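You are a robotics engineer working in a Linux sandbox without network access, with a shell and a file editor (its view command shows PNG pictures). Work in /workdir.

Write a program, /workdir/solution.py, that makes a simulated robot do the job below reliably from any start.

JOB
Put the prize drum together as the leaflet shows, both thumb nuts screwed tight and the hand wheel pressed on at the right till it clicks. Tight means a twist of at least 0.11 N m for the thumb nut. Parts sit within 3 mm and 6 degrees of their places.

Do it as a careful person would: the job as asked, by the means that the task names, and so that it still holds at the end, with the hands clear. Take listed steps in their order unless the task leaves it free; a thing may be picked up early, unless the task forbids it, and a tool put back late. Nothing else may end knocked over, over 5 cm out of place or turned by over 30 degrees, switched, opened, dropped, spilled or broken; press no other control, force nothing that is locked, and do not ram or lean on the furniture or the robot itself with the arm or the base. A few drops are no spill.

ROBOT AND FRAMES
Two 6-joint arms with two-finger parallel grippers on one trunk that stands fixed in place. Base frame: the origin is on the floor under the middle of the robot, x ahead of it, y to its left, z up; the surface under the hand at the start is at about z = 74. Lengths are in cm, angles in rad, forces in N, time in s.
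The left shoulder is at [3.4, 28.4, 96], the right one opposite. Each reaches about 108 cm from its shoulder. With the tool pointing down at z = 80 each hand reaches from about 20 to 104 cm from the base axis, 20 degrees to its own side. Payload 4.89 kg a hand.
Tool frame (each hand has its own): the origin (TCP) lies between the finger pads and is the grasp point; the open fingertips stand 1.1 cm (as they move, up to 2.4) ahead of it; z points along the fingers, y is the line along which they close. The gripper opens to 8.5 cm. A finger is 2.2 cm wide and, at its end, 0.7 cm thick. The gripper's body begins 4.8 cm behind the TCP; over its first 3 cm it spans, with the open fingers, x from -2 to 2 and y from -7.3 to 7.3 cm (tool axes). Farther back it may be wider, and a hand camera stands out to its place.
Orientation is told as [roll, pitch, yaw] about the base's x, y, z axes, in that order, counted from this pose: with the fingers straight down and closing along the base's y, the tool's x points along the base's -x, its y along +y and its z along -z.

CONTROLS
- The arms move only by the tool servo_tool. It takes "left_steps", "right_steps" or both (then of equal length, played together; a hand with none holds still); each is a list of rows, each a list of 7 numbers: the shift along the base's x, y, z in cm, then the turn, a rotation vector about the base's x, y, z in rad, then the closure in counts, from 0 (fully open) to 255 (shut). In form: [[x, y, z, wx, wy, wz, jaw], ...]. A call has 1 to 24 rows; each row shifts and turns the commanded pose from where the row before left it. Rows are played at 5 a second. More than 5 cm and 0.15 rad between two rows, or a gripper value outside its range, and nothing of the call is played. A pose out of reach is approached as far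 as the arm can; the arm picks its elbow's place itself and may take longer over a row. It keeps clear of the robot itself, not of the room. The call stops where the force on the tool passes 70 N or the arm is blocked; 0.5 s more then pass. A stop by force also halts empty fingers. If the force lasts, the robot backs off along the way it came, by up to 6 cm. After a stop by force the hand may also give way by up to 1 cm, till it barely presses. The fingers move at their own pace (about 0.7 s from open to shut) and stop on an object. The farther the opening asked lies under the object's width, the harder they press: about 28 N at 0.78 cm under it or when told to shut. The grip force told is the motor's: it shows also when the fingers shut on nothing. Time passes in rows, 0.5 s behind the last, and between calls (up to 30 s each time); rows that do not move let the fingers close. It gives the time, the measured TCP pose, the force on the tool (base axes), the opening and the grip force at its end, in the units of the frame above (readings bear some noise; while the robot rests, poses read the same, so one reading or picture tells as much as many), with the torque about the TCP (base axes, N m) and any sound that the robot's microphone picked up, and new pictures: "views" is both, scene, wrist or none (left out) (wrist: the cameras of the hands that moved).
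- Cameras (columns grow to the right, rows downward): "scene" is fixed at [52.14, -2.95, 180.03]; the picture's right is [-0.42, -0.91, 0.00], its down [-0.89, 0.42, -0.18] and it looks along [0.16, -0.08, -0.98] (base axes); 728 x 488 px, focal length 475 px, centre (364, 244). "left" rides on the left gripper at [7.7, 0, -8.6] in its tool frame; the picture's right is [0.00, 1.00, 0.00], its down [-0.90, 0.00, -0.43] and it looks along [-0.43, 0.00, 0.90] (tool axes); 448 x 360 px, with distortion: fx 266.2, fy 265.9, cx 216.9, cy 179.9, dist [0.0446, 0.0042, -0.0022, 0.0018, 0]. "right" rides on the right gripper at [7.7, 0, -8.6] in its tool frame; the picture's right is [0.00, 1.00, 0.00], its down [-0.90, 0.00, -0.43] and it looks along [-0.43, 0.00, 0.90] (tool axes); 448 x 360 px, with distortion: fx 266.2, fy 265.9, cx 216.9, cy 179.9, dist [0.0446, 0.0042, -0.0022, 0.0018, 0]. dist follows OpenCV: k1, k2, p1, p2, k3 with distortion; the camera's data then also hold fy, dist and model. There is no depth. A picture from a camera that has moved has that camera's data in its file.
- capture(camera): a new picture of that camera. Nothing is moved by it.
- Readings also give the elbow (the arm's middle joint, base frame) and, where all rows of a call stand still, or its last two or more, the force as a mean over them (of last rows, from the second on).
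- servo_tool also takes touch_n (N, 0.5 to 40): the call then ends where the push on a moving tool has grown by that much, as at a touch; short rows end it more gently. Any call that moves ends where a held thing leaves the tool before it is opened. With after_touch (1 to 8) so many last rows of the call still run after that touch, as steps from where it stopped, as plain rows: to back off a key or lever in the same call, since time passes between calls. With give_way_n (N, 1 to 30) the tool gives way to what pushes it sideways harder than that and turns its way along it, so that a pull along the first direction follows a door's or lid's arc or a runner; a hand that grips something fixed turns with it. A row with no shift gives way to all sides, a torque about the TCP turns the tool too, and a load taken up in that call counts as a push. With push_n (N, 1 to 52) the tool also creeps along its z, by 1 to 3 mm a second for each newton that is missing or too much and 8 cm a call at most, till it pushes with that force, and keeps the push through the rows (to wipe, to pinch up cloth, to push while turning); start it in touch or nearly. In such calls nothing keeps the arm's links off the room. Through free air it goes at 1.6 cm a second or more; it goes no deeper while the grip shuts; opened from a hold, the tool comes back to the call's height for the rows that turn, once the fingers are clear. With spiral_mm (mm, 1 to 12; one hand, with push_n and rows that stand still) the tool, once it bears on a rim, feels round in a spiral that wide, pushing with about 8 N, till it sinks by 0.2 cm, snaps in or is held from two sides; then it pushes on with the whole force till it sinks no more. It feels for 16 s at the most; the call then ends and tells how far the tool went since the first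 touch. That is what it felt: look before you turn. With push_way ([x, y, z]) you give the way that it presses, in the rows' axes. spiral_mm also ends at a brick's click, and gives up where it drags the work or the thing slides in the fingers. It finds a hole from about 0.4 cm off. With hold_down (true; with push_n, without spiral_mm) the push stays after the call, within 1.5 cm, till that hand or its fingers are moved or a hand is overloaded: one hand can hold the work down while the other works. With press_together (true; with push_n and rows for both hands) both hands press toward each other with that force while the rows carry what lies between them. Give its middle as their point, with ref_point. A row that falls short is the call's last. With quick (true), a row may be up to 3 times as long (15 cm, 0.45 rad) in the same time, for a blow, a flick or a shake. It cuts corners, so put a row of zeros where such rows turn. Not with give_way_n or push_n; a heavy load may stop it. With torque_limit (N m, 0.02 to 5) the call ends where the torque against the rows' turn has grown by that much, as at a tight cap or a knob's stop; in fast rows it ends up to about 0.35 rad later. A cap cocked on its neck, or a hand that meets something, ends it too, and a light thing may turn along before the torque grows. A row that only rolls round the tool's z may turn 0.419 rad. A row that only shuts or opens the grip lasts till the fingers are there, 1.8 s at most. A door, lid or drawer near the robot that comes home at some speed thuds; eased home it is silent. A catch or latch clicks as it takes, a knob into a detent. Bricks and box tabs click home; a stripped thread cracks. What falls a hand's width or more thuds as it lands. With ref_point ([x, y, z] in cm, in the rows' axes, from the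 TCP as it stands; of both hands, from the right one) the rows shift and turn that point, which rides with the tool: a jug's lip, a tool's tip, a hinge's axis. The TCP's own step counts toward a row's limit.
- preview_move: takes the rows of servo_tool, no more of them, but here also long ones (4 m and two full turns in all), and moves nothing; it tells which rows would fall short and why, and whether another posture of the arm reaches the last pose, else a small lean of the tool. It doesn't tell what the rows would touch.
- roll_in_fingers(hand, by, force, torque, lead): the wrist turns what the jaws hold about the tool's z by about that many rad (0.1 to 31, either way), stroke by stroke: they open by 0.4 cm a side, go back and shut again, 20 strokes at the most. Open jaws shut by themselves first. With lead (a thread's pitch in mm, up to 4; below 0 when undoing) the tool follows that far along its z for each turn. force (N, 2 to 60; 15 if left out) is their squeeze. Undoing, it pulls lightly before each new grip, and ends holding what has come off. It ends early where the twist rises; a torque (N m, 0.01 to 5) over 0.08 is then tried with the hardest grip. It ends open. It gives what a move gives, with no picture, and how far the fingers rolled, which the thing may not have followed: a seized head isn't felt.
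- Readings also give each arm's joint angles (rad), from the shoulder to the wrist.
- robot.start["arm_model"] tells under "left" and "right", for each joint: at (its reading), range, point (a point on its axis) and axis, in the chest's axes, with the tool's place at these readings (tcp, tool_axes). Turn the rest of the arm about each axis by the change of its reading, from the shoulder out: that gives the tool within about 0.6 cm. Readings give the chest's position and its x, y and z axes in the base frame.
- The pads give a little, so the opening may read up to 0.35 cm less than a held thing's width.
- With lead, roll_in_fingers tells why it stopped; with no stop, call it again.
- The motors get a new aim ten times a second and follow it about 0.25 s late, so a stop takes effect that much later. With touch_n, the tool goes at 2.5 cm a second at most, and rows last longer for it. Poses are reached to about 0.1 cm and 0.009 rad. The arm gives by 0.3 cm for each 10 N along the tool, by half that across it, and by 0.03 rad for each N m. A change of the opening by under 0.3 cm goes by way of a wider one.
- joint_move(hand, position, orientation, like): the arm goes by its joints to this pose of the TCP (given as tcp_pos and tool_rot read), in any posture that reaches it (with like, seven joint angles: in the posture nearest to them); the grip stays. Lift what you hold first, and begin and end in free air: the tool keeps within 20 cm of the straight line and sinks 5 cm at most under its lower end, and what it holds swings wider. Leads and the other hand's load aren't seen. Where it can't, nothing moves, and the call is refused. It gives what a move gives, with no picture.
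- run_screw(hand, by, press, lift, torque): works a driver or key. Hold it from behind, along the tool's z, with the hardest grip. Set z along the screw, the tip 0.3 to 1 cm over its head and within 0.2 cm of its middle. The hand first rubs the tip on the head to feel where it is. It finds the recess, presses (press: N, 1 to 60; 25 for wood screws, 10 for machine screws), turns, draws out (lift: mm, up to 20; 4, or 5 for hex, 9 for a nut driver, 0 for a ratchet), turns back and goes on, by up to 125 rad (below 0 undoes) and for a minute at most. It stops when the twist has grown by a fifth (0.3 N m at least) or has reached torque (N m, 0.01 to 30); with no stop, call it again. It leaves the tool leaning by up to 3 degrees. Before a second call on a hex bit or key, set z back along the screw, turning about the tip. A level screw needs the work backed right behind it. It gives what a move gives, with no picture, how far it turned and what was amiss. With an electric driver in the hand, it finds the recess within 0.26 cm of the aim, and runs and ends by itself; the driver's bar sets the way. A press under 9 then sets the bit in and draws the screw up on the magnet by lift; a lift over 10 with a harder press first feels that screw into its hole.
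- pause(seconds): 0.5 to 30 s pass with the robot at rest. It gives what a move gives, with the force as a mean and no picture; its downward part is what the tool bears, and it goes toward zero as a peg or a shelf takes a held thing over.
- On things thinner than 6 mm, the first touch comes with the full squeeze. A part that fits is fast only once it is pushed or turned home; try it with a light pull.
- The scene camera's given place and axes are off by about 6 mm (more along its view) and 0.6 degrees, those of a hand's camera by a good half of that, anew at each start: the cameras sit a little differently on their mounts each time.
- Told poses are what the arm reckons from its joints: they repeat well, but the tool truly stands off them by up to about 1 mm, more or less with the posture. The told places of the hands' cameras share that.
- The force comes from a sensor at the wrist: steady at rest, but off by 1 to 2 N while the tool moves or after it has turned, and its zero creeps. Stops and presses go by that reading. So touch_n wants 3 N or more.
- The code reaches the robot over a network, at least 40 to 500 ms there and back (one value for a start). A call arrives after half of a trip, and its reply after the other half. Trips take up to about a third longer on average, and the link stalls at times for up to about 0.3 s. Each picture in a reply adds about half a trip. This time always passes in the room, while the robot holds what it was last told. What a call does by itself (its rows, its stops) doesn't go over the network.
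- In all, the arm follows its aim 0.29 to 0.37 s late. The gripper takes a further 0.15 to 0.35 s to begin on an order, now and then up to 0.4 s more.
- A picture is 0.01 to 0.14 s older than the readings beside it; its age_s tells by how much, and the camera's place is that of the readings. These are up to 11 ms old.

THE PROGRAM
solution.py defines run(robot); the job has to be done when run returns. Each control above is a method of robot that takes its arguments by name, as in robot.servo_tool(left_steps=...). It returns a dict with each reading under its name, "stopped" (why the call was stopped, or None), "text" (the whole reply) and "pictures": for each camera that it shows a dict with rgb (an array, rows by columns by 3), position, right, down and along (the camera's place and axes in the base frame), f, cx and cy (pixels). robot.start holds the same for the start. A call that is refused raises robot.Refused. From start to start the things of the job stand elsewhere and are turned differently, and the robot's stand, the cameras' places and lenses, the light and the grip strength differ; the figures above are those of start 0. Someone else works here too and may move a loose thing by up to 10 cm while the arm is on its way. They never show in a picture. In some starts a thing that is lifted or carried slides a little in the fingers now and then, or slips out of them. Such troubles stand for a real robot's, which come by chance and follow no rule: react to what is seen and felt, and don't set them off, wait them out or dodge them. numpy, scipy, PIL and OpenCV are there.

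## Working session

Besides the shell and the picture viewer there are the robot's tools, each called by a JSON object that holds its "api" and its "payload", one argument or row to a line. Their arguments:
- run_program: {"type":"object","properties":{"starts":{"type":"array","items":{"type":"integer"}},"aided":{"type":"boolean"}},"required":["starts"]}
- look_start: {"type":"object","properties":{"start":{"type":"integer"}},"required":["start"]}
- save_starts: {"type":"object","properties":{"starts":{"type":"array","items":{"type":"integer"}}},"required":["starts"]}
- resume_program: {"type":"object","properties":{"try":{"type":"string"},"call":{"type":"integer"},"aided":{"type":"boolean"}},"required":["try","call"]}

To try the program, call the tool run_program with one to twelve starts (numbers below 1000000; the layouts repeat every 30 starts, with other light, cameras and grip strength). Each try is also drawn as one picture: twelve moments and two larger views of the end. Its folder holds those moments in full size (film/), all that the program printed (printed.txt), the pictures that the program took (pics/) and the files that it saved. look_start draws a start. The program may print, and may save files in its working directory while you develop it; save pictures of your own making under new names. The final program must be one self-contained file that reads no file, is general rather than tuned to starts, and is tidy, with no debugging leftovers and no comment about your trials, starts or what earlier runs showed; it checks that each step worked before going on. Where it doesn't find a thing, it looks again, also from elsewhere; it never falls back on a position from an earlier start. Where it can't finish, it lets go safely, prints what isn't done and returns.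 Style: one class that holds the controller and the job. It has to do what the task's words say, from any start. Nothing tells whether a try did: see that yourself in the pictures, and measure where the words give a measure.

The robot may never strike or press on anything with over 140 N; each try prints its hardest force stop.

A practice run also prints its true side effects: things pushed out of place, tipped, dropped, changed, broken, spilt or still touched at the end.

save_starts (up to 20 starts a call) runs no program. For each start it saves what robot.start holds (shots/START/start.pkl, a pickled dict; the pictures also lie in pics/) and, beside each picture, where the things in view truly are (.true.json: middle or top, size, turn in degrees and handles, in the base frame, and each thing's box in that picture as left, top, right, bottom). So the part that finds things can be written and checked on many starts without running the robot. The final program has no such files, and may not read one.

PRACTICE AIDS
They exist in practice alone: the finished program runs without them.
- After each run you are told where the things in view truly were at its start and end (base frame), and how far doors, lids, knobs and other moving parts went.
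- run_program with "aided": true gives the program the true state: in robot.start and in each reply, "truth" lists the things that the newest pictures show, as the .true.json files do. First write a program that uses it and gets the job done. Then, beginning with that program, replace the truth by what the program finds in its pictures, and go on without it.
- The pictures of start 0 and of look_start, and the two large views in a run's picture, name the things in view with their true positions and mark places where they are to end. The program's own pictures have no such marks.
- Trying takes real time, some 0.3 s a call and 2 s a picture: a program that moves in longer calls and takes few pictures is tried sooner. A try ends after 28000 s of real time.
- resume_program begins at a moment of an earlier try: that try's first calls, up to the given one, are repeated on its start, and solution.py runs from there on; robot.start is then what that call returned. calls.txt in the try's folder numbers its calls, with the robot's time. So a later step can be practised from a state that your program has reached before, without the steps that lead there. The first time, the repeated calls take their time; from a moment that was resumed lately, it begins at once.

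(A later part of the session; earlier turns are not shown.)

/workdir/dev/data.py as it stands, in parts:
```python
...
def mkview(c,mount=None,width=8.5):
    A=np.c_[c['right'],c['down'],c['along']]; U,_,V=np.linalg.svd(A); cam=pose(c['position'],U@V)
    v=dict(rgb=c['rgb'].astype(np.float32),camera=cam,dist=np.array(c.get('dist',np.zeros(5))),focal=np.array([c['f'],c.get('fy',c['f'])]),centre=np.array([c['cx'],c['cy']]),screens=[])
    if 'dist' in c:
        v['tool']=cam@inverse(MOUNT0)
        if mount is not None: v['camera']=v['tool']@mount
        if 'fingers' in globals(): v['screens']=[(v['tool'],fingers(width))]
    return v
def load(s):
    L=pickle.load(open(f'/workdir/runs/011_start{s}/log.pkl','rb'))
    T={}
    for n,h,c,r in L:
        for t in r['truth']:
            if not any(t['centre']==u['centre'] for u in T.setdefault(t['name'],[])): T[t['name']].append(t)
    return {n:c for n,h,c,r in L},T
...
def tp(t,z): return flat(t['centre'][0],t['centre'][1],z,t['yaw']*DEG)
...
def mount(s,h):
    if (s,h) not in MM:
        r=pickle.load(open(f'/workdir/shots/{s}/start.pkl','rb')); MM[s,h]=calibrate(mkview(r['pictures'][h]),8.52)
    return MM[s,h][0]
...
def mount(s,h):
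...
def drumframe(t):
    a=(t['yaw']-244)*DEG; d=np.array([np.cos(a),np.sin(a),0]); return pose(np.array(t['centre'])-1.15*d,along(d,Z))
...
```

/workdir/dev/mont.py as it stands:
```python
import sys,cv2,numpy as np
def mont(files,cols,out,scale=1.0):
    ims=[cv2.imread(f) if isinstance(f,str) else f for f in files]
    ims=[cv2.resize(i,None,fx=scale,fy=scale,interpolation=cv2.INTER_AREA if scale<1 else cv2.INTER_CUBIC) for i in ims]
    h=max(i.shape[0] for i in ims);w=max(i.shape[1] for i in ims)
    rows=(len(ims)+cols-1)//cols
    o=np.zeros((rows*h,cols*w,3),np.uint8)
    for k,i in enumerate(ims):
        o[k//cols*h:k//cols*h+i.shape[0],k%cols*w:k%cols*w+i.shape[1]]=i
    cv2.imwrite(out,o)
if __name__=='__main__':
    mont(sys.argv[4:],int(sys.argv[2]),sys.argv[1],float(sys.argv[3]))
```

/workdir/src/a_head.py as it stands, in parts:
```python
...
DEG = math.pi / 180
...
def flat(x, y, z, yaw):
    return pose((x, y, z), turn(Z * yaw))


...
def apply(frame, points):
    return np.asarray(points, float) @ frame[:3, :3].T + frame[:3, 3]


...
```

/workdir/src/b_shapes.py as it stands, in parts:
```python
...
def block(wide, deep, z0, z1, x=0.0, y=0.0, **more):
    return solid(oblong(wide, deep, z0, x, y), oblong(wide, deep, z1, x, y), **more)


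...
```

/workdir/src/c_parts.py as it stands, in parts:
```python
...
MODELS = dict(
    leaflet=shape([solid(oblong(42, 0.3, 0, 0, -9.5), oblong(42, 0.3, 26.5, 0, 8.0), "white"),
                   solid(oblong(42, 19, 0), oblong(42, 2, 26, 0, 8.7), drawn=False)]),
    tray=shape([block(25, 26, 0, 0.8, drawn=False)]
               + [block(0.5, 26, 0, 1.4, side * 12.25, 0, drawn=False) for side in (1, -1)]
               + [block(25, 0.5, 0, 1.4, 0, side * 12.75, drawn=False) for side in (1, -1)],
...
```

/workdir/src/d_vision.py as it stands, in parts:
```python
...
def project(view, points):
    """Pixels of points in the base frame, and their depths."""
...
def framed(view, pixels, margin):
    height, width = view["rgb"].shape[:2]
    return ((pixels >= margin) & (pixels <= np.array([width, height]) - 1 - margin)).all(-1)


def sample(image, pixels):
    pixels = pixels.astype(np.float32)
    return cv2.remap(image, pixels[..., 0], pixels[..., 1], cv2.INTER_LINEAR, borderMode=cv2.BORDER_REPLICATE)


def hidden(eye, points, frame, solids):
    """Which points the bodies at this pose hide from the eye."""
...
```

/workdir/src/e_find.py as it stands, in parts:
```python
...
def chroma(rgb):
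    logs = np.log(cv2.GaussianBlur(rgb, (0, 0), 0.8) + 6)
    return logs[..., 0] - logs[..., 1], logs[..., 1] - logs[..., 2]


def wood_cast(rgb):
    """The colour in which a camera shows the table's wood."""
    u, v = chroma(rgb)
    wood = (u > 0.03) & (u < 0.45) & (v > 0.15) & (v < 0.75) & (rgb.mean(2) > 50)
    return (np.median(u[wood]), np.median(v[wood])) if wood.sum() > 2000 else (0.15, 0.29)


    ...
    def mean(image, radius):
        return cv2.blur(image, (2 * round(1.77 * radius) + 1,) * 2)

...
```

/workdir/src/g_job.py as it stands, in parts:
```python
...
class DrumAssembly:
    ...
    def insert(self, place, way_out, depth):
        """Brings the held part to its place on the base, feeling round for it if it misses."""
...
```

View /workdir/v/m.png

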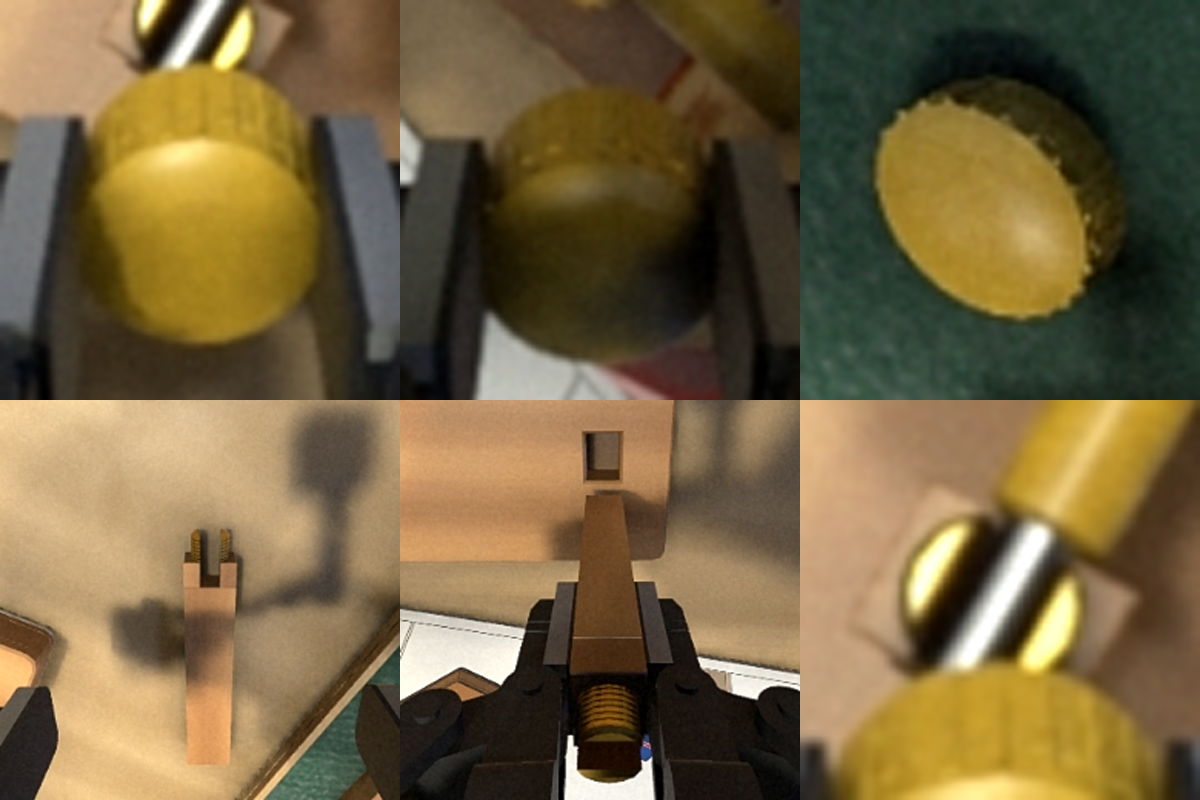

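```bash
cd /workdir; cat > /tmp/a.py <<'E'
import sys; sys.path.insert(0,'/workdir/dev')
from data import *
def interior(v,model,frame,sel):
    P=[]
    eye=v['camera'][:3,3]
    for b in [model['solids'][i] for i in sel]:
        c=b['corners']; w=np.random.dirichlet(np.ones(len(c))*0.5,200)@c; w=b['middle']+(w-b['middle'])*0.6
        P.append(apply(frame,w))
    P=np.vstack(P); px,d=project(v,P); ok=framed(v,px,2)&(d>3)
    for f,so in v['screens']: ok[ok]=~hidden(eye,P[ok],f,so)
    return px[ok]
for s in (0,4,5,11,22):
    P,T=load(s); R={}
    for n,c in P.items():
        if n=='scene': continue
        h=n.split('_')[0]; v=mkview(c,mount(s,h)[0] if 0 else mount(s,h)); cast=wood_cast(pickle.load(open(f'/workdir/shots/{s}/start.pkl','rb'))['pictures'][h]['rgb'].astype(np.float32))
        u,w=chroma(v['rgb']); L=v['rgb'].mean(2)/np.percentile(v['rgb'].mean(2),75); im=np.dstack([u-cast[0],w-cast[1],L]).astype(np.float32)
        def add(k,px):
            if len(px): R.setdefault(k,[]).append(sample(im,px[None])[0])
        for t in T.get('drum post',[]):
            f=tp(t,74.8); add('post',interior(v,dict(solids=[block(1.6,2.2,3,10)]),f,[0])); add('stud',interior(v,MODELS['post'],f,[1,2]))
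        for t in T.get('prize drum',[]): add('drum',interior(v,dict(solids=[block(3,1,-2,2,0,4.6)]),drumframe(t)@flat(0,0,0,-90*DEG),[0]))
        for t in T.get('drum base',[]):
            add('base',interior(v,dict(solids=[block(19,16,2.7,2.8)]),tp(t,74),[0]))
            add('table',interior(v,dict(solids=[block(6,6,0,0.1)]),flat(t['centre'][0]-14,t['centre'][1],74,0),[0]))
    print(s)
    for k,a in R.items():
        a=np.vstack(a); print('  ',k,len(a),*[np.percentile(a[:,i],[5,25,50,75,95]).round(2) for i in range(3)])
E
python /tmp/a.py
```

```text
0
   post 3200 [0.09 0.16 0.19 0.23 0.26] [0.15 0.24 0.27 0.31 0.35] [0.2  0.29 0.34 0.38 0.51]
   stud 5874 [0.07 0.12 0.16 0.2  0.35] [0.36 0.54 0.66 0.95 1.22] [0.22 0.3  0.36 0.47 0.65]
   base 2761 [0.07 0.09 0.11 0.14 0.17] [-0.03  0.04  0.08  0.13  0.15] [0.4  0.82 0.97 1.07 1.21]
   table 1313 [-0.03 -0.02 -0.02 -0.01  0.01] [-0.07 -0.05 -0.03 -0.02  0.03] [0.61 0.7  0.95 1.01 1.35]
   drum 1400 [0.5  0.6  0.79 0.87 0.9 ] [-0.28 -0.25 -0.24 -0.22 -0.2 ] [0.39 0.44 0.72 0.73 0.76]
4
   post 2806 [0.   0.1  0.14 0.21 0.24] [-0.14  0.01  0.07  0.17  0.3 ] [0.3  0.33 0.39 0.42 0.5 ]
   stud 5200 [-0.05  0.05  0.11  0.16  0.22] [0.22 0.33 0.45 0.62 0.89] [0.23 0.39 0.47 0.56 0.83]
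   base 3083 [0.05 0.08 0.1  0.12 0.16] [-0.05  0.    0.06  0.12  0.18] [0.47 0.81 0.93 1.03 1.13]
   table 969 [-0.05 -0.03 -0.02 -0.01  0.  ] [-0.07 -0.06 -0.04 -0.02 -0.  ] [0.78 0.86 0.92 0.97 1.09]
   drum 1400 [0.39 0.53 0.75 0.87 0.91] [-0.33 -0.29 -0.22 -0.19 -0.18] [0.31 0.53 0.64 0.68 0.78]
5
   post 3046 [0.11 0.16 0.19 0.22 0.25] [0.11 0.18 0.23 0.27 0.31] [0.23 0.3  0.33 0.37 0.52]
   stud 5200 [0.06 0.11 0.16 0.21 0.3 ] [0.37 0.48 0.66 0.89 1.17] [0.2  0.3  0.39 0.49 0.74]
   base 3068 [0.07 0.1  0.12 0.14 0.17] [-0.03  0.05  0.11  0.15  0.17] [0.32 0.75 0.9  1.04 1.18]
   table 1073 [-0.04 -0.02  0.    0.03  0.19] [-0.09 -0.06 -0.01  0.03  0.23] [0.53 0.8  0.85 0.92 1.23]
   drum 1600 [0.5  0.71 0.85 0.92 1.08] [-0.28 -0.24 -0.22 -0.2  -0.13] [0.27 0.51 0.68 0.73 0.81]
11
   post 4801 [0.03 0.1  0.14 0.19 0.25] [-0.1   0.05  0.13  0.2   0.32] [0.23 0.28 0.34 0.38 0.47]
   stud 8624 [-0.17  0.09  0.15  0.21  0.31] [-0.08  0.13  0.48  0.68  0.99] [0.13 0.28 0.38 0.49 0.89]
   base 3210 [0.07 0.1  0.12 0.14 0.17] [-0.03  0.03  0.07  0.13  0.16] [0.4  0.73 0.88 0.99 1.13]
   table 2494 [-0.03 -0.01 -0.01  0.    0.01] [-0.08 -0.03 -0.    0.01  0.03] [0.85 0.98 1.1  1.15 1.2 ]
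   drum 1400 [0.43 0.62 0.76 0.89 0.94] [-0.3  -0.27 -0.23 -0.2  -0.18] [0.29 0.61 0.65 0.71 0.79]
22
   post 3382 [0.1  0.14 0.18 0.23 0.25] [0.04 0.14 0.21 0.27 0.3 ] [0.24 0.33 0.39 0.41 0.51]
   stud 5372 [0.05 0.12 0.18 0.24 0.31] [0.34 0.49 0.77 0.98 1.15] [0.19 0.28 0.35 0.46 0.62]
   base 3013 [0.07 0.1  0.12 0.14 0.17] [-0.03  0.04  0.09  0.13  0.16] [0.39 0.82 0.95 1.05 1.32]
   table 1018 [-0.19 -0.16 -0.04 -0.01  0.01] [-0.58 -0.27 -0.09 -0.02 -0.  ] [0.11 0.56 0.79 0.86 1.53]
   drum 1400 [0.45 0.58 0.77 0.88 0.93] [-0.29 -0.26 -0.24 -0.21 -0.19] [0.3  0.52 0.68 0.73 0.78]
```

```bash
cd /workdir; ls; wc -l src/* dev/*; cat build.sh; cat src/a_head.py src/b_shapes.py src/c_parts.py
```

```text
__pycache__
build.sh
dev
pics
runs
shots
solution.py
src
start0
v
    74 src/a_head.py
    52 src/b_shapes.py
   116 src/c_parts.py
   190 src/d_vision.py
   154 src/e_find.py
   193 src/f_arm.py
   476 src/g_job.py
    38 dev/col.py
    70 dev/data.py
    66 dev/debug.py
    43 dev/dims.py
    38 dev/e1.py
    31 dev/e2.py
    48 dev/e3.py
    18 dev/e4.py
    25 dev/e5.py
    21 dev/e6.py
    18 dev/e7.py
    34 dev/e8.py
    14 dev/lay.py
    62 dev/lib0.py
    12 dev/mont.py
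    79 dev/mounts.pkl
    19 dev/rect.py
    16 dev/t1.py
    10 dev/t2.py
    43 dev/t3.py
    51 dev/t4.py
    23 dev/t5.py
    36 dev/t6.py
    30 dev/vw.py
  2100 total
#!/bin/bash
cd /workdir
if [ "$1" = final ]; then cat src/[a-g]_*.py > solution.py; else cat src/[a-g]_*.py dev/debug.py > solution.py; fi
python -m py_compile solution.py && wc -l solution.py
"""Puts the prize drum together as its leaflet shows.

Lengths are in cm and angles in rad.  A pose is a 4 x 4 matrix in the robot's base frame.
"""
import itertools
import math

import cv2
import numpy as np
from scipy.spatial.transform import Rotation

X, Y, Z = np.eye(3)
DEG = math.pi / 180
TABLE = 74.0
FELT = TABLE + 0.8
HANDS = ("left", "right")


# ---------------------------------------------------------------------------- geometry

def unit(v):
    return v / np.maximum(np.linalg.norm(v, axis=-1, keepdims=True), 1e-12)


def turn(vector):
    return Rotation.from_rotvec(vector).as_matrix()


def turn_between(a, b):
    """The rotation vector that takes the axes a to the axes b."""
    return Rotation.from_matrix(b @ a.T).as_rotvec()


def angle(a, b):
    return math.acos(np.clip(unit(a) @ unit(b), -1, 1))


def pose(position=(0, 0, 0), axes=np.eye(3)):
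    result = np.eye(4)
    result[:3, :3], result[:3, 3] = axes, position
    return result


def flat(x, y, z, yaw):
    return pose((x, y, z), turn(Z * yaw))


def yaw_of(frame):
    return math.atan2(frame[1, 0], frame[0, 0])


def inverse(frame):
    return pose(-frame[:3, :3].T @ frame[:3, 3], frame[:3, :3].T)


def apply(frame, points):
    return np.asarray(points, float) @ frame[:3, :3].T + frame[:3, 3]


def shifted(frame, shift):
    return pose(frame[:3, 3] + shift, frame[:3, :3])


def turned(frame, vector, pivot):
    spin = turn(vector)
    return pose(pivot + spin @ (frame[:3, 3] - pivot), spin @ frame[:3, :3])


def along(direction, hint):
    """Axes whose z is the direction and whose x lies as near to the hint as it can."""
    z = unit(direction)
    y = unit(np.cross(z, hint))
    return np.stack([np.cross(y, z), y, z], 1)


# ---------------------------------------------------------------------------- shapes

def circle(radius, z, sides=32, x=0.0, y=0.0):
    a = (np.arange(sides) + 0.5) * 2 * math.pi / sides
    return np.stack([x + radius * np.cos(a), y + radius * np.sin(a), np.full(sides, z)], 1)


def oblong(wide, deep, z, x=0.0, y=0.0):
    return np.array([[x + i * wide / 2, y + j * deep / 2, z] for i, j in ((1, 1), (-1, 1), (-1, -1), (1, -1))])


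def closed(ring):
    return np.vstack([ring, ring[:1]])


def solid(foot, top, colour=None, frame=np.eye(4), drawn=True):
    """The convex body between two rings: its faces, and its edges with the two faces at each."""
    foot, top = apply(frame, foot), apply(frame, top)
    n, middle = len(foot), (foot + top).mean(0) / 2
    i, j = np.arange(n), np.roll(np.arange(n), -1)
    caps = [np.cross(ring[1] - ring[0], ring[2] - ring[0]) for ring in (foot, top)]
    normals = unit(np.vstack([np.cross(foot[j] - foot, top - foot), caps]))
    anchors = np.vstack([foot, foot[0], top[0]])
    normals *= np.sign(((anchors - middle) * normals).sum(1))[:, None]
    faces = np.stack([np.r_[i, i, i], np.r_[np.full(n, n), np.full(n, n + 1), np.roll(i, 1)]], 1)
    return dict(normals=normals, offsets=(normals * anchors).sum(1), faces=faces, colour=colour, drawn=drawn,
                starts=np.vstack([foot, top, foot]), ends=np.vstack([foot[j], top[j], top]),
                sharp=(normals[faces[:, 0]] * normals[faces[:, 1]]).sum(1) < 0.8,
                corners=np.vstack([foot, top]), middle=middle)


def block(wide, deep, z0, z1, x=0.0, y=0.0, **more):
    return solid(oblong(wide, deep, z0, x, y), oblong(wide, deep, z1, x, y), **more)


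def lathe(profile, sides=32, **more):
    """The bodies that a list of (radius, height) sweeps round the z axis."""
    return [solid(circle(r0, z0, sides), circle(r1, z1, sides), **more)
            for (r0, z0), (r1, z1) in zip(profile, profile[1:]) if z1 > z0]


def shape(solids=(), rims=(), lining=None):
    """A thing's model: convex bodies, and the rims of its hollows with the colour inside them."""
    return dict(solids=list(solids), rims=list(rims), lining=lining)


def with_part(model, part, frame):
    """A model with the bodies of another added at this pose."""
    bodies = [solid(*np.split(body["corners"], 2), body["colour"], frame) for body in part["solids"]]
    return dict(model, solids=model["solids"] + bodies)

# ---------------------------------------------------------------------------- the kit

BASE_TOP = 2.8
SOCKETS = (np.array([6.8, 3.0, 0.8]), np.array([-6.8, 3.0, 0.8]))
RECESS = np.array([0.0, -5.2, 2.2])
AXLE = np.array([0.0, 3.0, 11.3])
RACK_HOLES = (4.5 * X, -4.5 * X)
STUD_TOP = 12.28
LONG_END, SHORT_END, SLEEVE_END = 10.38, 8.13, 5.87


def half_stud(side):
    a = np.linspace(0.59, math.pi - 0.59, 6)
    ring = np.stack([0.79 * np.cos(a), side * 0.79 * np.sin(a), np.zeros(6)], 1)
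    return solid(ring + 11.24 * Z, ring + STUD_TOP * Z)


MODELS = dict(
    leaflet=shape([solid(oblong(42, 0.3, 0, 0, -9.5), oblong(42, 0.3, 26.5, 0, 8.0), "white"),
                   solid(oblong(42, 19, 0), oblong(42, 2, 26, 0, 8.7), drawn=False)]),
    tray=shape([block(25, 26, 0, 0.8, drawn=False)]
               + [block(0.5, 26, 0, 1.4, side * 12.25, 0, drawn=False) for side in (1, -1)]
               + [block(25, 0.5, 0, 1.4, 0, side * 12.75, drawn=False) for side in (1, -1)],
               [closed(oblong(24, 25, 1.4))], "green"),
    rack=shape([block(15, 5, 0, 1.6, colour="timber")]),
    base=shape([block(19.9, 16.9, 0, BASE_TOP, colour="timber")],
               [closed(oblong(1.66, 2.26, BASE_TOP, *socket[:2])) for socket in SOCKETS]
               + [closed(circle(2.35, BASE_TOP, 24, *RECESS[:2]))]),
    dish=shape(lathe([(2.13, 0), (2.71, 2.25)], colour="white")),
    post=shape([block(1.6, 2.2, 0, 10.1, colour="brown"), half_stud(1), half_stud(-1)]
               + [block(1.6, 0.66, 10.1, 11.24, 0, side * 0.77, colour="brown") for side in (1, -1)]),
    drum=shape(lathe([(5.0, -2.5), (5.19, -2.3), (5.19, 2.3), (5.0, 2.5)], 8, colour="red")
               + lathe([(0.63, -SLEEVE_END), (0.63, -2.5)], 16, colour="yellow")
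               + lathe([(0.63, 2.5), (0.63, SLEEVE_END)], 16, colour="yellow")
               + lathe([(0.39, -SHORT_END), (0.39, -SLEEVE_END)], 16)
               + lathe([(0.39, SLEEVE_END), (0.39, LONG_END)], 16)),
    nut=shape(lathe([(1.35, 0), (1.35, 1.72)], colour="yellow"), [closed(circle(0.8, 0, 16))]),
    wheel=shape(lathe([(0.96, 0), (0.96, 1.4), (1.8, 1.4), (2.09, 1.65), (2.09, 2.6), (1.8, 2.92)], colour="blue")))

# For each kind of thing: how many there are; the colour, radius and height of the patch that it shows from above;
# how far from that patch to search for it; the middle of its body; and the ways it can rest, the usual one first
# (a tilt in degrees about its x and y, and the yaws that look different).
KINDS = dict(
    leaflet=dict(count=1, colour="white", radius=12, height=8, search=22, middle=0,
                 rests=[(0, 0, range(-138, -41, 8))]),
    tray=dict(count=2, colour="green", radius=11, height=1, search=6, middle=0, rests=[(0, 0, range(-135, -44, 6))]),
    base=dict(count=1, colour="timber", radius=8, height=2.9, search=5, middle=0, rests=[(0, 0, range(0, 360, 6))]),
    rack=dict(count=1, colour="timber", radius=3.5, height=1.6, search=6, middle=0, rests=[(0, 0, range(0, 180, 6))]),
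    post=dict(count=2, colour="brown", radius=1.5, height=1.5, search=4, middle=6.0,
              rests=[(0, 0, range(0, 180, 10)), (90, 0, range(0, 360, 8)), (0, 90, range(0, 360, 8))]),
    drum=dict(count=1, colour="red", radius=3.5, height=7, search=3, middle=0,
              rests=[(90, 0, range(0, 360, 6)), (49, 0, range(0, 360, 10)), (122, 0, range(0, 360, 10))]),
    dish=dict(count=1, colour="white", radius=2.5, height=2, search=2, middle=1.1,
              rests=[(0, 0, [0]), (76, 0, range(0, 360, 20)), (180, 0, [0])]),
    wheel=dict(count=1, colour="blue", radius=2, height=2.2, search=2, middle=2.1,
               rests=[(0, 0, [0]), (57, 0, range(0, 360, 20)), (180, 0, [0])]),
    nut=dict(count=2, colour="yellow", radius=1.3, height=1.5, search=2, middle=0.9,
             rests=[(0, 0, [0]), (90, 0, range(0, 360, 20)), (180, 0, [0])]))
PARTS = ("post", "drum", "dish", "wheel", "nut")

# The leaflet's steps: a name, the kind of part, its pose on the base, the way out of that place, and how deep it goes.
NUT_RUN = 0.45
STEPS = [("the dish in the recess", "dish", pose(RECESS), Z, 0.6),
         ("the right post in its socket", "post", pose(SOCKETS[0]), Z, 2.0),
         ("the left post in its socket", "post", pose(SOCKETS[1]), Z, 2.0),
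         ("the drum in the posts' slots", "drum", pose(AXLE, along(X, Y)), Z, 2.17),
         ("the right thumb nut screwed tight", "nut", pose(SOCKETS[0] + (11.25 + NUT_RUN) * Z), Z, 0.58),
         ("the left thumb nut screwed tight", "nut", pose(SOCKETS[1] + (11.25 + NUT_RUN) * Z), Z, 0.58),
         ("the hand wheel pressed on", "wheel", pose(AXLE + 9.0 * X, along(X, Y)), X, 1.4)]


def resting(kind, rest, x, y, floor, yaw):
    """The pose of a thing that rests on a floor with the middle of its body over x, y."""
    axes = turn(Z * yaw) @ turn(np.array([rest[0], rest[1], 0]) * DEG)
    lowest = min((body["corners"] @ axes[2]).min() for body in MODELS[kind]["solids"])
    return pose((x - axes[0, 2] * KINDS[kind]["middle"], y - axes[1, 2] * KINDS[kind]["middle"], floor - lowest), axes)


def middle_of(thing):
    return apply(thing["frame"], KINDS[thing["kind"]]["middle"] * Z)


def floor_under(points, things):
    """The height of the table, a tray's felt or the base's top under these points."""
    height = np.full(np.shape(points)[:-1], TABLE)
    for thing in things:
        if thing["kind"] in ("tray", "base"):
            corner = thing["model"]["solids"][0]["corners"].max(0)
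            inside = (np.abs(apply(inverse(thing["frame"]), points)[..., :2]) < corner[:2]).all(-1)
            height = np.where(inside, TABLE + corner[2], height)
    return height


def fingertip(width):
    """How far ahead of the TCP the fingers end at this opening."""
    return math.sqrt(5.715 ** 2 - (width / 2 - 0.6) ** 2) - 3.28


def pads(width):
    """The outline, in the tool frame, that the finger pads show against what lies beyond them."""
    path = np.array([[1.1, 0.6, 0], [1.1, 0, 0], [-1.1, 0, 0], [-1.1, 0, -3.73], [-1.1, 0.4, -3.73]])
    path += [0.03, 0.495 * width + 0.015, fingertip(width) - 0.085]
    return shape([], [path, path * [1, -1, 1]])


def fingers(width):
    """Bodies, in the tool frame, that cover all that the hand's camera sees of the gripper."""
    tip, bodies = fingertip(width), []
    for side in (1, -1):
        bodies.append(solid(oblong(2.5, 2.3, tip - 3.9, 0, side * (width / 2 + 1.05)),
                            oblong(2.5, 1.0, tip + 0.1, 0, side * (width / 2 + 0.4))))
        bodies.append(solid(oblong(4.2, 6.0, -8.0, 0, side * 3.4),
                            oblong(4.2, 3.0, tip - 3.6, 0, side * (width / 2 + 1.3))))
    return bodies
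```

```bash
cd /workdir; cat src/d_vision.py src/e_find.py
```

```text
# ---------------------------------------------------------------------------- pictures

def project(view, points):
    """Pixels of points in the base frame, and their depths."""
    local = apply(inverse(view["camera"]), points)
    depth = np.maximum(local[..., 2], 1e-3)
    x, y = local[..., 0] / depth, local[..., 1] / depth
    k1, k2, p1, p2, k3 = view["dist"]
    r2 = np.minimum(x * x + y * y, 4.0)
    gain = 1 + r2 * (k1 + r2 * (k2 + r2 * k3))
    bent = np.stack([x * gain + 2 * p1 * x * y + p2 * (r2 + 2 * x * x),
                     y * gain + p1 * (r2 + 2 * y * y) + 2 * p2 * x * y], -1)
    return bent * view["focal"] + view["centre"], local[..., 2]


def framed(view, pixels, margin):
    height, width = view["rgb"].shape[:2]
    return ((pixels >= margin) & (pixels <= np.array([width, height]) - 1 - margin)).all(-1)


def sample(image, pixels):
    pixels = pixels.astype(np.float32)
    return cv2.remap(image, pixels[..., 0], pixels[..., 1], cv2.INTER_LINEAR, borderMode=cv2.BORDER_REPLICATE)


def hidden(eye, points, frame, solids):
    """Which points the bodies at this pose hide from the eye."""
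    back = inverse(frame)
    eye, points = apply(back, eye), apply(back, points)
    result = np.zeros(len(points), bool)
    for body in solids:
        start = body["normals"] @ eye - body["offsets"] + 0.012
        slope = (points - eye) @ body["normals"].T
        cross = -start / np.where(np.abs(slope) < 1e-9, 1e-9, slope)
        enters = np.where(slope < 0, cross, 0).max(1)
        leaves = np.where(slope >= 0, cross, 1).min(1)
        result |= enters < np.minimum(leaves, 1)
    return result


def outline(view, model, frame, screens=(), step=3.0):
    """Points on the edges of a thing that this view shows, with their pixels and outward normals."""
    eye = view["camera"][:3, 3]
    local = apply(inverse(frame), eye)
    starts, ends, inner, colours = [], [], [], []
    for body in model["solids"]:
        facing = (body["normals"] @ local > body["offsets"])[body["faces"]]
        rim = facing[:, 0] != facing[:, 1]
        keep = (rim | (facing.all(1) & body["sharp"])) & body["drawn"]
        starts.append(body["starts"][keep])
        ends.append(body["ends"][keep])
        inner.append(np.tile(body["middle"], (keep.sum(), 1)))
        colours += [body["colour"] if outer else None for outer in rim[keep]]
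    for path in model["rims"]:
        starts.append(path[:-1])
        ends.append(path[1:])
        inner.append(np.tile(path.mean(0), (len(path) - 1, 1)))
        colours += [model["lining"]] * (len(path) - 1)
    starts, ends, inner = (apply(frame, np.vstack(v)) for v in (starts, ends, inner))
    length = np.linalg.norm(project(view, starts)[0] - project(view, ends)[0], axis=1)
    count = np.clip(np.round(length / step), 1, 60).astype(int)
    edge = np.repeat(np.arange(len(count)), count)
    share = (np.arange(len(edge)) - np.repeat(np.cumsum(count) - count, count) + 0.5) / count[edge]
    way = (ends - starts)[edge]
    points = starts[edge] + way * share[:, None]
    pixels, depth = project(view, points)
    tangent = unit(project(view, points + 0.01 * unit(way))[0] - pixels)
    normals = tangent[:, ::-1] * [1, -1]
    normals *= np.sign(((pixels - project(view, inner[edge])[0]) * normals).sum(1, keepdims=True) + 1e-9)
    keep = framed(view, pixels, 3) & (depth > 2)
    for place, solids in [(frame, model["solids"]), *view["screens"], *screens]:
        keep[keep] = ~hidden(eye, points[keep], place, solids)
    points, pixels, normals = points[keep], pixels[keep], normals[keep]
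    pull = np.stack([((project(view, points + 0.01 * axis)[0] - pixels) * normals).sum(1) / 0.01
                     for axis in (X, Y, Z)], 1)
    return dict(points=points, pixels=pixels, normals=normals, pull=pull, edge=edge[keep], share=share[keep],
                weights=np.minimum(length / count / step, 1)[edge][keep],
                colours=np.array(colours, object)[edge][keep])


def edge_profiles(view, line, reach):
    """How much of an edge the picture shows at each half pixel along the normals of an outline."""
    offsets = np.arange(-round(2 * reach) - 4, round(2 * reach) + 5) / 2
    across = line["pixels"][:, None] + line["normals"][:, None] * offsets[None, :, None]
    side = (line["normals"][:, ::-1] * [1, -1])[:, None]
    rgb = sum(sample(view["rgb"], across + side * s) for s in (-1, 0, 1)) / 3
    slope = rgb[:, 2:] - rgb[:, :-2]
    grey = slope.mean(2, keepdims=True)
    size = np.sqrt(grey[..., 0] ** 2 + 4 * ((slope - grey) ** 2).sum(2))
    light = cv2.blur(rgb.mean(2), (13, 1))[:, 1:-1] + 15
    return size[:, 3:-3], (size / light)[:, 3:-3], across[:, 4:-4]


def nearest_edges(view, line, reach):
    """For each point of an outline, how far outward the picture's edge lies, and how clear it is."""
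    size, contrast, _ = edge_profiles(view, line, reach + 1)
    offsets = (np.arange(size.shape[1]) - size.shape[1] // 2) / 2
    peak = np.zeros(size.shape, bool)
    peak[:, 2:-2] = (size[:, 2:-2] >= size[:, 1:-3]) & (size[:, 2:-2] > size[:, 3:-1])
    merit = peak * contrast / (contrast + 0.12) * np.exp(-0.5 * (offsets / (0.6 * reach)) ** 2)
    row, best = np.arange(len(size)), np.clip(merit.argmax(1), 2, size.shape[1] - 3)
    before, at, after = (size[row, best + k] for k in (-2, 0, 2))
    fine = np.clip((before - after) / np.minimum(2 * (before - 2 * at + after), -1e-6), -0.5, 0.5)
    clear = np.clip((contrast[row, best] - 0.025) / 0.08, 0, 1) * (merit[row, best] > 0)
    return offsets[best] + fine, clear


def rows_of(line, axes, pivot):
    """Pixels that an outline moves outward for shifts along, and turns about, these axes."""
    return np.hstack([line["pull"] @ axes, np.cross(line["points"] - pivot, line["pull"]) @ axes])


def moved(frame, step, axes, pivot):
    return shifted(turned(frame, axes @ step[3:], pivot), axes @ step[:3])


def fit(views, things, reaches=(3, 2, 1.5), mount=None):
    """Moves things till their outlines lie on the edges in the views.

    A thing may shift along and turn about its "axes" by about its "spread".  With the spread of a
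    camera's mount, the views' camera is moved too and its correction is returned.
    """
    spread = np.concatenate([thing["spread"] for thing in things] + [np.zeros(6) if mount is None else mount])
    total, correction = np.zeros(len(spread)), np.eye(4)
    for reach in reaches:
        rows, misses, weights, owners = [], [], [], []
        for view, (k, thing) in itertools.product(views, enumerate(things)):
            others = [(other["frame"], other["model"]["solids"]) for other in things if other is not thing]
            line = outline(view, thing["model"], thing["frame"], others)
            if len(line["pixels"]) == 0:
                continue
            miss, clear = nearest_edges(view, line, reach)
            row = np.zeros((len(miss), len(spread)))
            row[:, 6 * k:6 * k + 6] = rows_of(line, thing["axes"], apply(thing["frame"], thing["pivot"]))
            row[:, -6:] = -rows_of(line, view["camera"][:3, :3], view["camera"][:3, 3])
            rows.append(row * spread)
            misses.append(miss)
            weights.append(np.stack([line["weights"], clear], 1))
            owners.append(np.full(len(miss), k))
        if not rows:
            break
        rows, misses, owners = np.vstack(rows), np.concatenate(misses), np.concatenate(owners)
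        length, clear = np.vstack(weights).T
        step = np.zeros(len(spread))
        for scale in np.geomspace(reach, 0.3 * reach, 5):
            weight = length * clear / (1 + ((misses - rows @ step) / scale) ** 2) ** 2
            step = np.linalg.solve(rows.T @ (rows * weight[:, None]) + np.eye(len(step)),
                                   rows.T @ (weight * misses) - total)
        total += step
        near = clear * (np.abs(misses - rows @ step) < 0.9)
        step *= spread
        for k, thing in enumerate(things):
            pivot = apply(thing["frame"], thing["pivot"])
            thing["frame"] = moved(thing["frame"], step[6 * k:6 * k + 6], thing["axes"], pivot)
            thing["length"] = length[owners == k].sum()
            thing["support"] = (length * near)[owners == k].sum() / max(thing["length"], 1)
        change = pose(step[-6:-3], turn(step[-3:]))
        correction = correction @ change
        for view in views:
            view["camera"] = view["camera"] @ change
    return correction


def calibrate(view, width):
    """A hand camera's true place on its tool, from where it shows the finger pads, and how well they fit."""
    view = dict(view, screens=[])
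    target = thing_of(pads(width), view["tool"], np.zeros(6))
    line = outline(view, target["model"], target["frame"])
    contrast = edge_profiles(view, line, 30)[1]
    contrast = cv2.blur(contrast / (contrast + 0.15), (5, 1))
    shifts = np.array(list(itertools.product(*[np.arange(-0.9, 0.91, 0.06)] * 2, np.arange(-1.35, 1.36, 0.15))))
    places = np.clip(np.round(60 - 2 * shifts @ (line["pull"] @ view["camera"][:3, :3]).T).astype(int), 0, 120)
    scores = contrast[np.arange(len(contrast)), places].mean(1) - 0.02 * (shifts ** 2).sum(1)
    view["camera"] = view["camera"] @ pose(shifts[scores.argmax()])
    fit([view], [target], (3, 2, 1.5, 1.5), np.array([1, 1, 1, 0.002, 0.002, 0.004]))
    return inverse(view["tool"]) @ view["camera"], target["support"]


def likeliest_mount(estimates):
    """Of several (mount, support), the mount that lies nearest to the well-supported others."""
    places = np.array([mount[:3, 3] for mount, _ in estimates])
    weights = np.array([support for _, support in estimates]) ** 4
    spread = np.linalg.norm(places[:, None] - places, axis=2).clip(0, 0.2) @ weights
    return estimates[spread.argmin()][0]


def thing_of(model, frame, spread, axes=np.eye(3), pivot=(0, 0, 0)):
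    return dict(model=model, frame=frame, spread=np.array(spread, float), axes=axes, pivot=pivot,
                support=0.0, length=0.0)


def ramp(value, low, high):
    return np.clip((value - low) / (high - low), 0, 1)


def chroma(rgb):
    logs = np.log(cv2.GaussianBlur(rgb, (0, 0), 0.8) + 6)
    return logs[..., 0] - logs[..., 1], logs[..., 1] - logs[..., 2]


def wood_cast(rgb):
    """The colour in which a camera shows the table's wood."""
    u, v = chroma(rgb)
    wood = (u > 0.03) & (u < 0.45) & (v > 0.15) & (v < 0.75) & (rgb.mean(2) > 50)
    return (np.median(u[wood]), np.median(v[wood])) if wood.sum() > 2000 else (0.15, 0.29)


def tints(rgb, cast):
    """How much each pixel looks like each of the kit's colours, from 0 to 1."""
    u, v = (channel - zero for channel, zero in zip(chroma(rgb), cast))
    light = rgb.mean(2) / np.percentile(rgb[::4, ::4].mean(2), 75)
    red, blue = ramp(u, 0.28, 0.45), ramp(-v, 0.48, 0.62)
    yellow = ramp(v - 1.2 * np.maximum(u - 0.05, 0), 0.18, 0.35)
    green = ramp(0.8 * v - u, 0.08, 0.2) * ramp(-u, 0.12, 0.25)
    plain = (1 - red) * (1 - yellow) * (1 - green) * (1 - blue)
    maps = dict(red=red, blue=blue * ramp(-u, 0.1, 0.25), yellow=yellow, green=green,
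                white=plain * ramp(-v, 0.08, 0.15) * ramp(light, 0.4, 0.7), timber=plain * ramp(u, 0.02, 0.09),
                brown=plain * ramp(u, -0.08, 0.08) * ramp(-light, -0.7, -0.5),
                ground=np.maximum(green, plain * ramp(v, -0.18, -0.1) * ramp(light, 0.15, 0.3)))
    return {name: image.astype(np.float32) for name, image in maps.items()}


def edge_field(rgb):
    """The picture's edges as vectors of up to unit length, at twice the angle of their normals."""
    smooth = cv2.GaussianBlur(rgb, (0, 0), 0.7)
    grey = smooth.mean(2, keepdims=True)
    image = np.dstack([grey, 2 * (smooth - grey)])
    dx, dy = cv2.Sobel(image, -1, 1, 0) / 8, cv2.Sobel(image, -1, 0, 1) / 8
    floor = (0.04 * (cv2.blur(grey, (7, 7)) + 15)) ** 2
    field = np.dstack([(dx * dx - dy * dy).sum(2), (2 * dx * dy).sum(2)])
    return field / ((dx * dx + dy * dy).sum(2) + floor)[..., None]


def evidence(maps, line, pixels, gap):
    """How much each point of an outline, at these pixels, has an edge, and its colour only on its inner side."""
    nx, ny = line["normals"].T
    score = (sample(maps["edges"], pixels) * np.stack([nx * nx - ny * ny, 2 * nx * ny], 1)).sum(-1)
    for colour in set(line["colours"]) - {None}:
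        own = line["colours"] == colour
        step = gap * line["normals"][own]
        score[:, own] += sample(maps[colour], pixels[:, own] - step) - sample(maps[colour], pixels[:, own] + step)
    return score * framed(maps, pixels, 1)


def search(view, model, frames, shifts, grain):
    """Tries a thing at the frames, each moved by each shift; gives (score, pose) for each frame, the best first."""
    blur = max(0.6 * grain * view["focal"][0] / np.linalg.norm(frames[0][:3, 3] - view["camera"][:3, 3]), 0.7)
    colours = {body["colour"] for body in model["solids"]} | {model["lining"]}
    maps = {name: cv2.GaussianBlur(view[name], (0, 0), blur) for name in colours - {None} | {"edges"}}
    maps.update(rgb=view["rgb"], edges=maps["edges"] * max(0.8 * blur, 1))
    found = []
    for frame in frames:
        line = outline(view, model, frame, step=max(3, 1.5 * blur))
        if len(line["points"]) > 3:
            pixels = project(view, line["points"] + shifts[:, None])[0]
            scores = evidence(maps, line, pixels, 1 + blur) @ line["weights"] / (line["weights"].sum() + 4)
            found.append((scores.max(), shifted(frame, shifts[scores.argmax()])))
    return sorted(found, key=lambda entry: -entry[0])


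def grid(radius, grain, first=X, second=Y):
    steps = np.arange(-round(radius / grain), round(radius / grain) + 1) * grain
    return np.array([a * first + b * second for a in steps for b in steps if math.hypot(a, b) < radius + grain / 2])


def patches(view, kind, things):
    """Places among the things, the likeliest first, where the view shows a patch of a kind's colour and size."""
    size = KINDS[kind]
    points = np.stack(np.meshgrid(np.arange(30, 125, 0.5), np.arange(-80, 65, 0.5), 0, indexing="ij"), -1)[:, :, 0]
    points[..., 2] = floor_under(points, things) + size["height"]
    pixels, depth = project(view, points)
    seen = framed(view, pixels, 1) & (depth > 3)
    for place, solids in view["screens"]:
        seen[seen] = ~hidden(view["camera"][:3, 3], points[seen], place, solids)
    colour, ground = (sample(view[name], pixels) * seen for name in (size["colour"], "ground"))

    def mean(image, radius):
        return cv2.blur(image, (2 * round(1.77 * radius) + 1,) * 2)

    wide = 1.3 * size["radius"] + 2
    score = (mean(colour, size["radius"]) - mean(colour, wide)) * ramp(mean(ground, wide), 0.1, 0.3)
    places = []
    while len(places) < 6 and score.max() > 0.1:
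        places.append(points[np.unravel_index(score.argmax(), score.shape)])
        score[np.linalg.norm(points - places[-1], axis=2) < 1.8 * size["radius"]] = 0
    return places


def judge(view, thing):
    """Rates a fitted thing: its "match" is the mean evidence on its outline, its "merit" also grows with its length."""
    line = outline(view, thing["model"], thing["frame"])
    scores = evidence(view, line, line["pixels"][None], 2)[0] if len(line["points"]) else np.zeros(0)
    length = line["weights"].sum()
    thing["match"] = scores @ line["weights"] / (length + 4)
    thing["merit"] = (thing["match"] + thing["support"] - 0.8) * math.sqrt(length)
    return thing


def convincing(thing, foreseen):
    """Whether a fitted thing is really there; a good outline is enough for a post at a place where one was foreseen."""
    if foreseen and thing["kind"] == "post" and thing["match"] > 0.5 and thing["support"] > 0.65:
        return True
    return thing["match"] > 0.8 and thing["support"] > 0.45


def apart(place, things):
    return all(np.linalg.norm((place - middle_of(thing))[:2]) > 1.5 * KINDS[thing["kind"]]["radius"] for thing in things)


def recognise(view, kind, model, place, floor, radius, rests):
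    """The pose of the thing of this kind that rests within the radius of the place, as the view shows it."""
    grain = max(KINDS[kind]["radius"] / 10, radius / 8, 0.25)
    middle, things = KINDS[kind]["middle"] * Z, []
    for rest in rests:
        frames = [resting(kind, rest, place[0], place[1], floor, yaw * DEG) for yaw in rest[2]]
        for _, frame in search(view, model, frames, grid(radius, grain), grain)[:8 if kind == "base" else 3]:
            spins = [turned(frame, Z * yaw * DEG, apply(frame, middle)) for yaw in (0, -2.5, 2.5)[:len(frames)]]
            for _, frame in search(view, model, spins, grid(grain, grain / 3), grain / 3)[:1]:
                thing = thing_of(model, frame, (1, 1, 0.1, 0.01, 0.01, 0.1), pivot=middle)
                fit([view], [thing])
                things.append(dict(judge(view, thing), kind=kind, rest=rest, floor=floor, seen_in=view["number"]))
    return max(things, key=lambda thing: thing["merit"] + 0.3 * (thing["rest"] is rests[0]), default=None)


def refind(view, thing, frames, shifts, grain):
    """The thing fitted to the view from where it was, or from the best of these trial poses if that fits better."""
    fits = [dict(thing, frame=frame) for frame in [thing["frame"]]
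            + [frame for _, frame in search(view, thing["model"], frames, shifts, grain)[:3]]]
    for trial in fits:
        fit([view], [trial])
        judge(view, trial)
    return max(fits, key=lambda trial: trial["merit"] * (1.05 if trial is fits[0] else 1))


def share_shown(view, thing):
    """How much of a thing lies in a view and is hidden by nothing else."""
    points = apply(thing["frame"], np.vstack([(3 * body["corners"] + body["middle"]) / 4
                                              for body in thing["model"]["solids"]]))
    pixels, depth = project(view, points)
    seen = framed(view, pixels, 3) & (depth > 3)
    for place, solids in view["screens"]:
        seen[seen] = ~hidden(view["camera"][:3, 3], points[seen], place, solids)
    return seen.mean()
```

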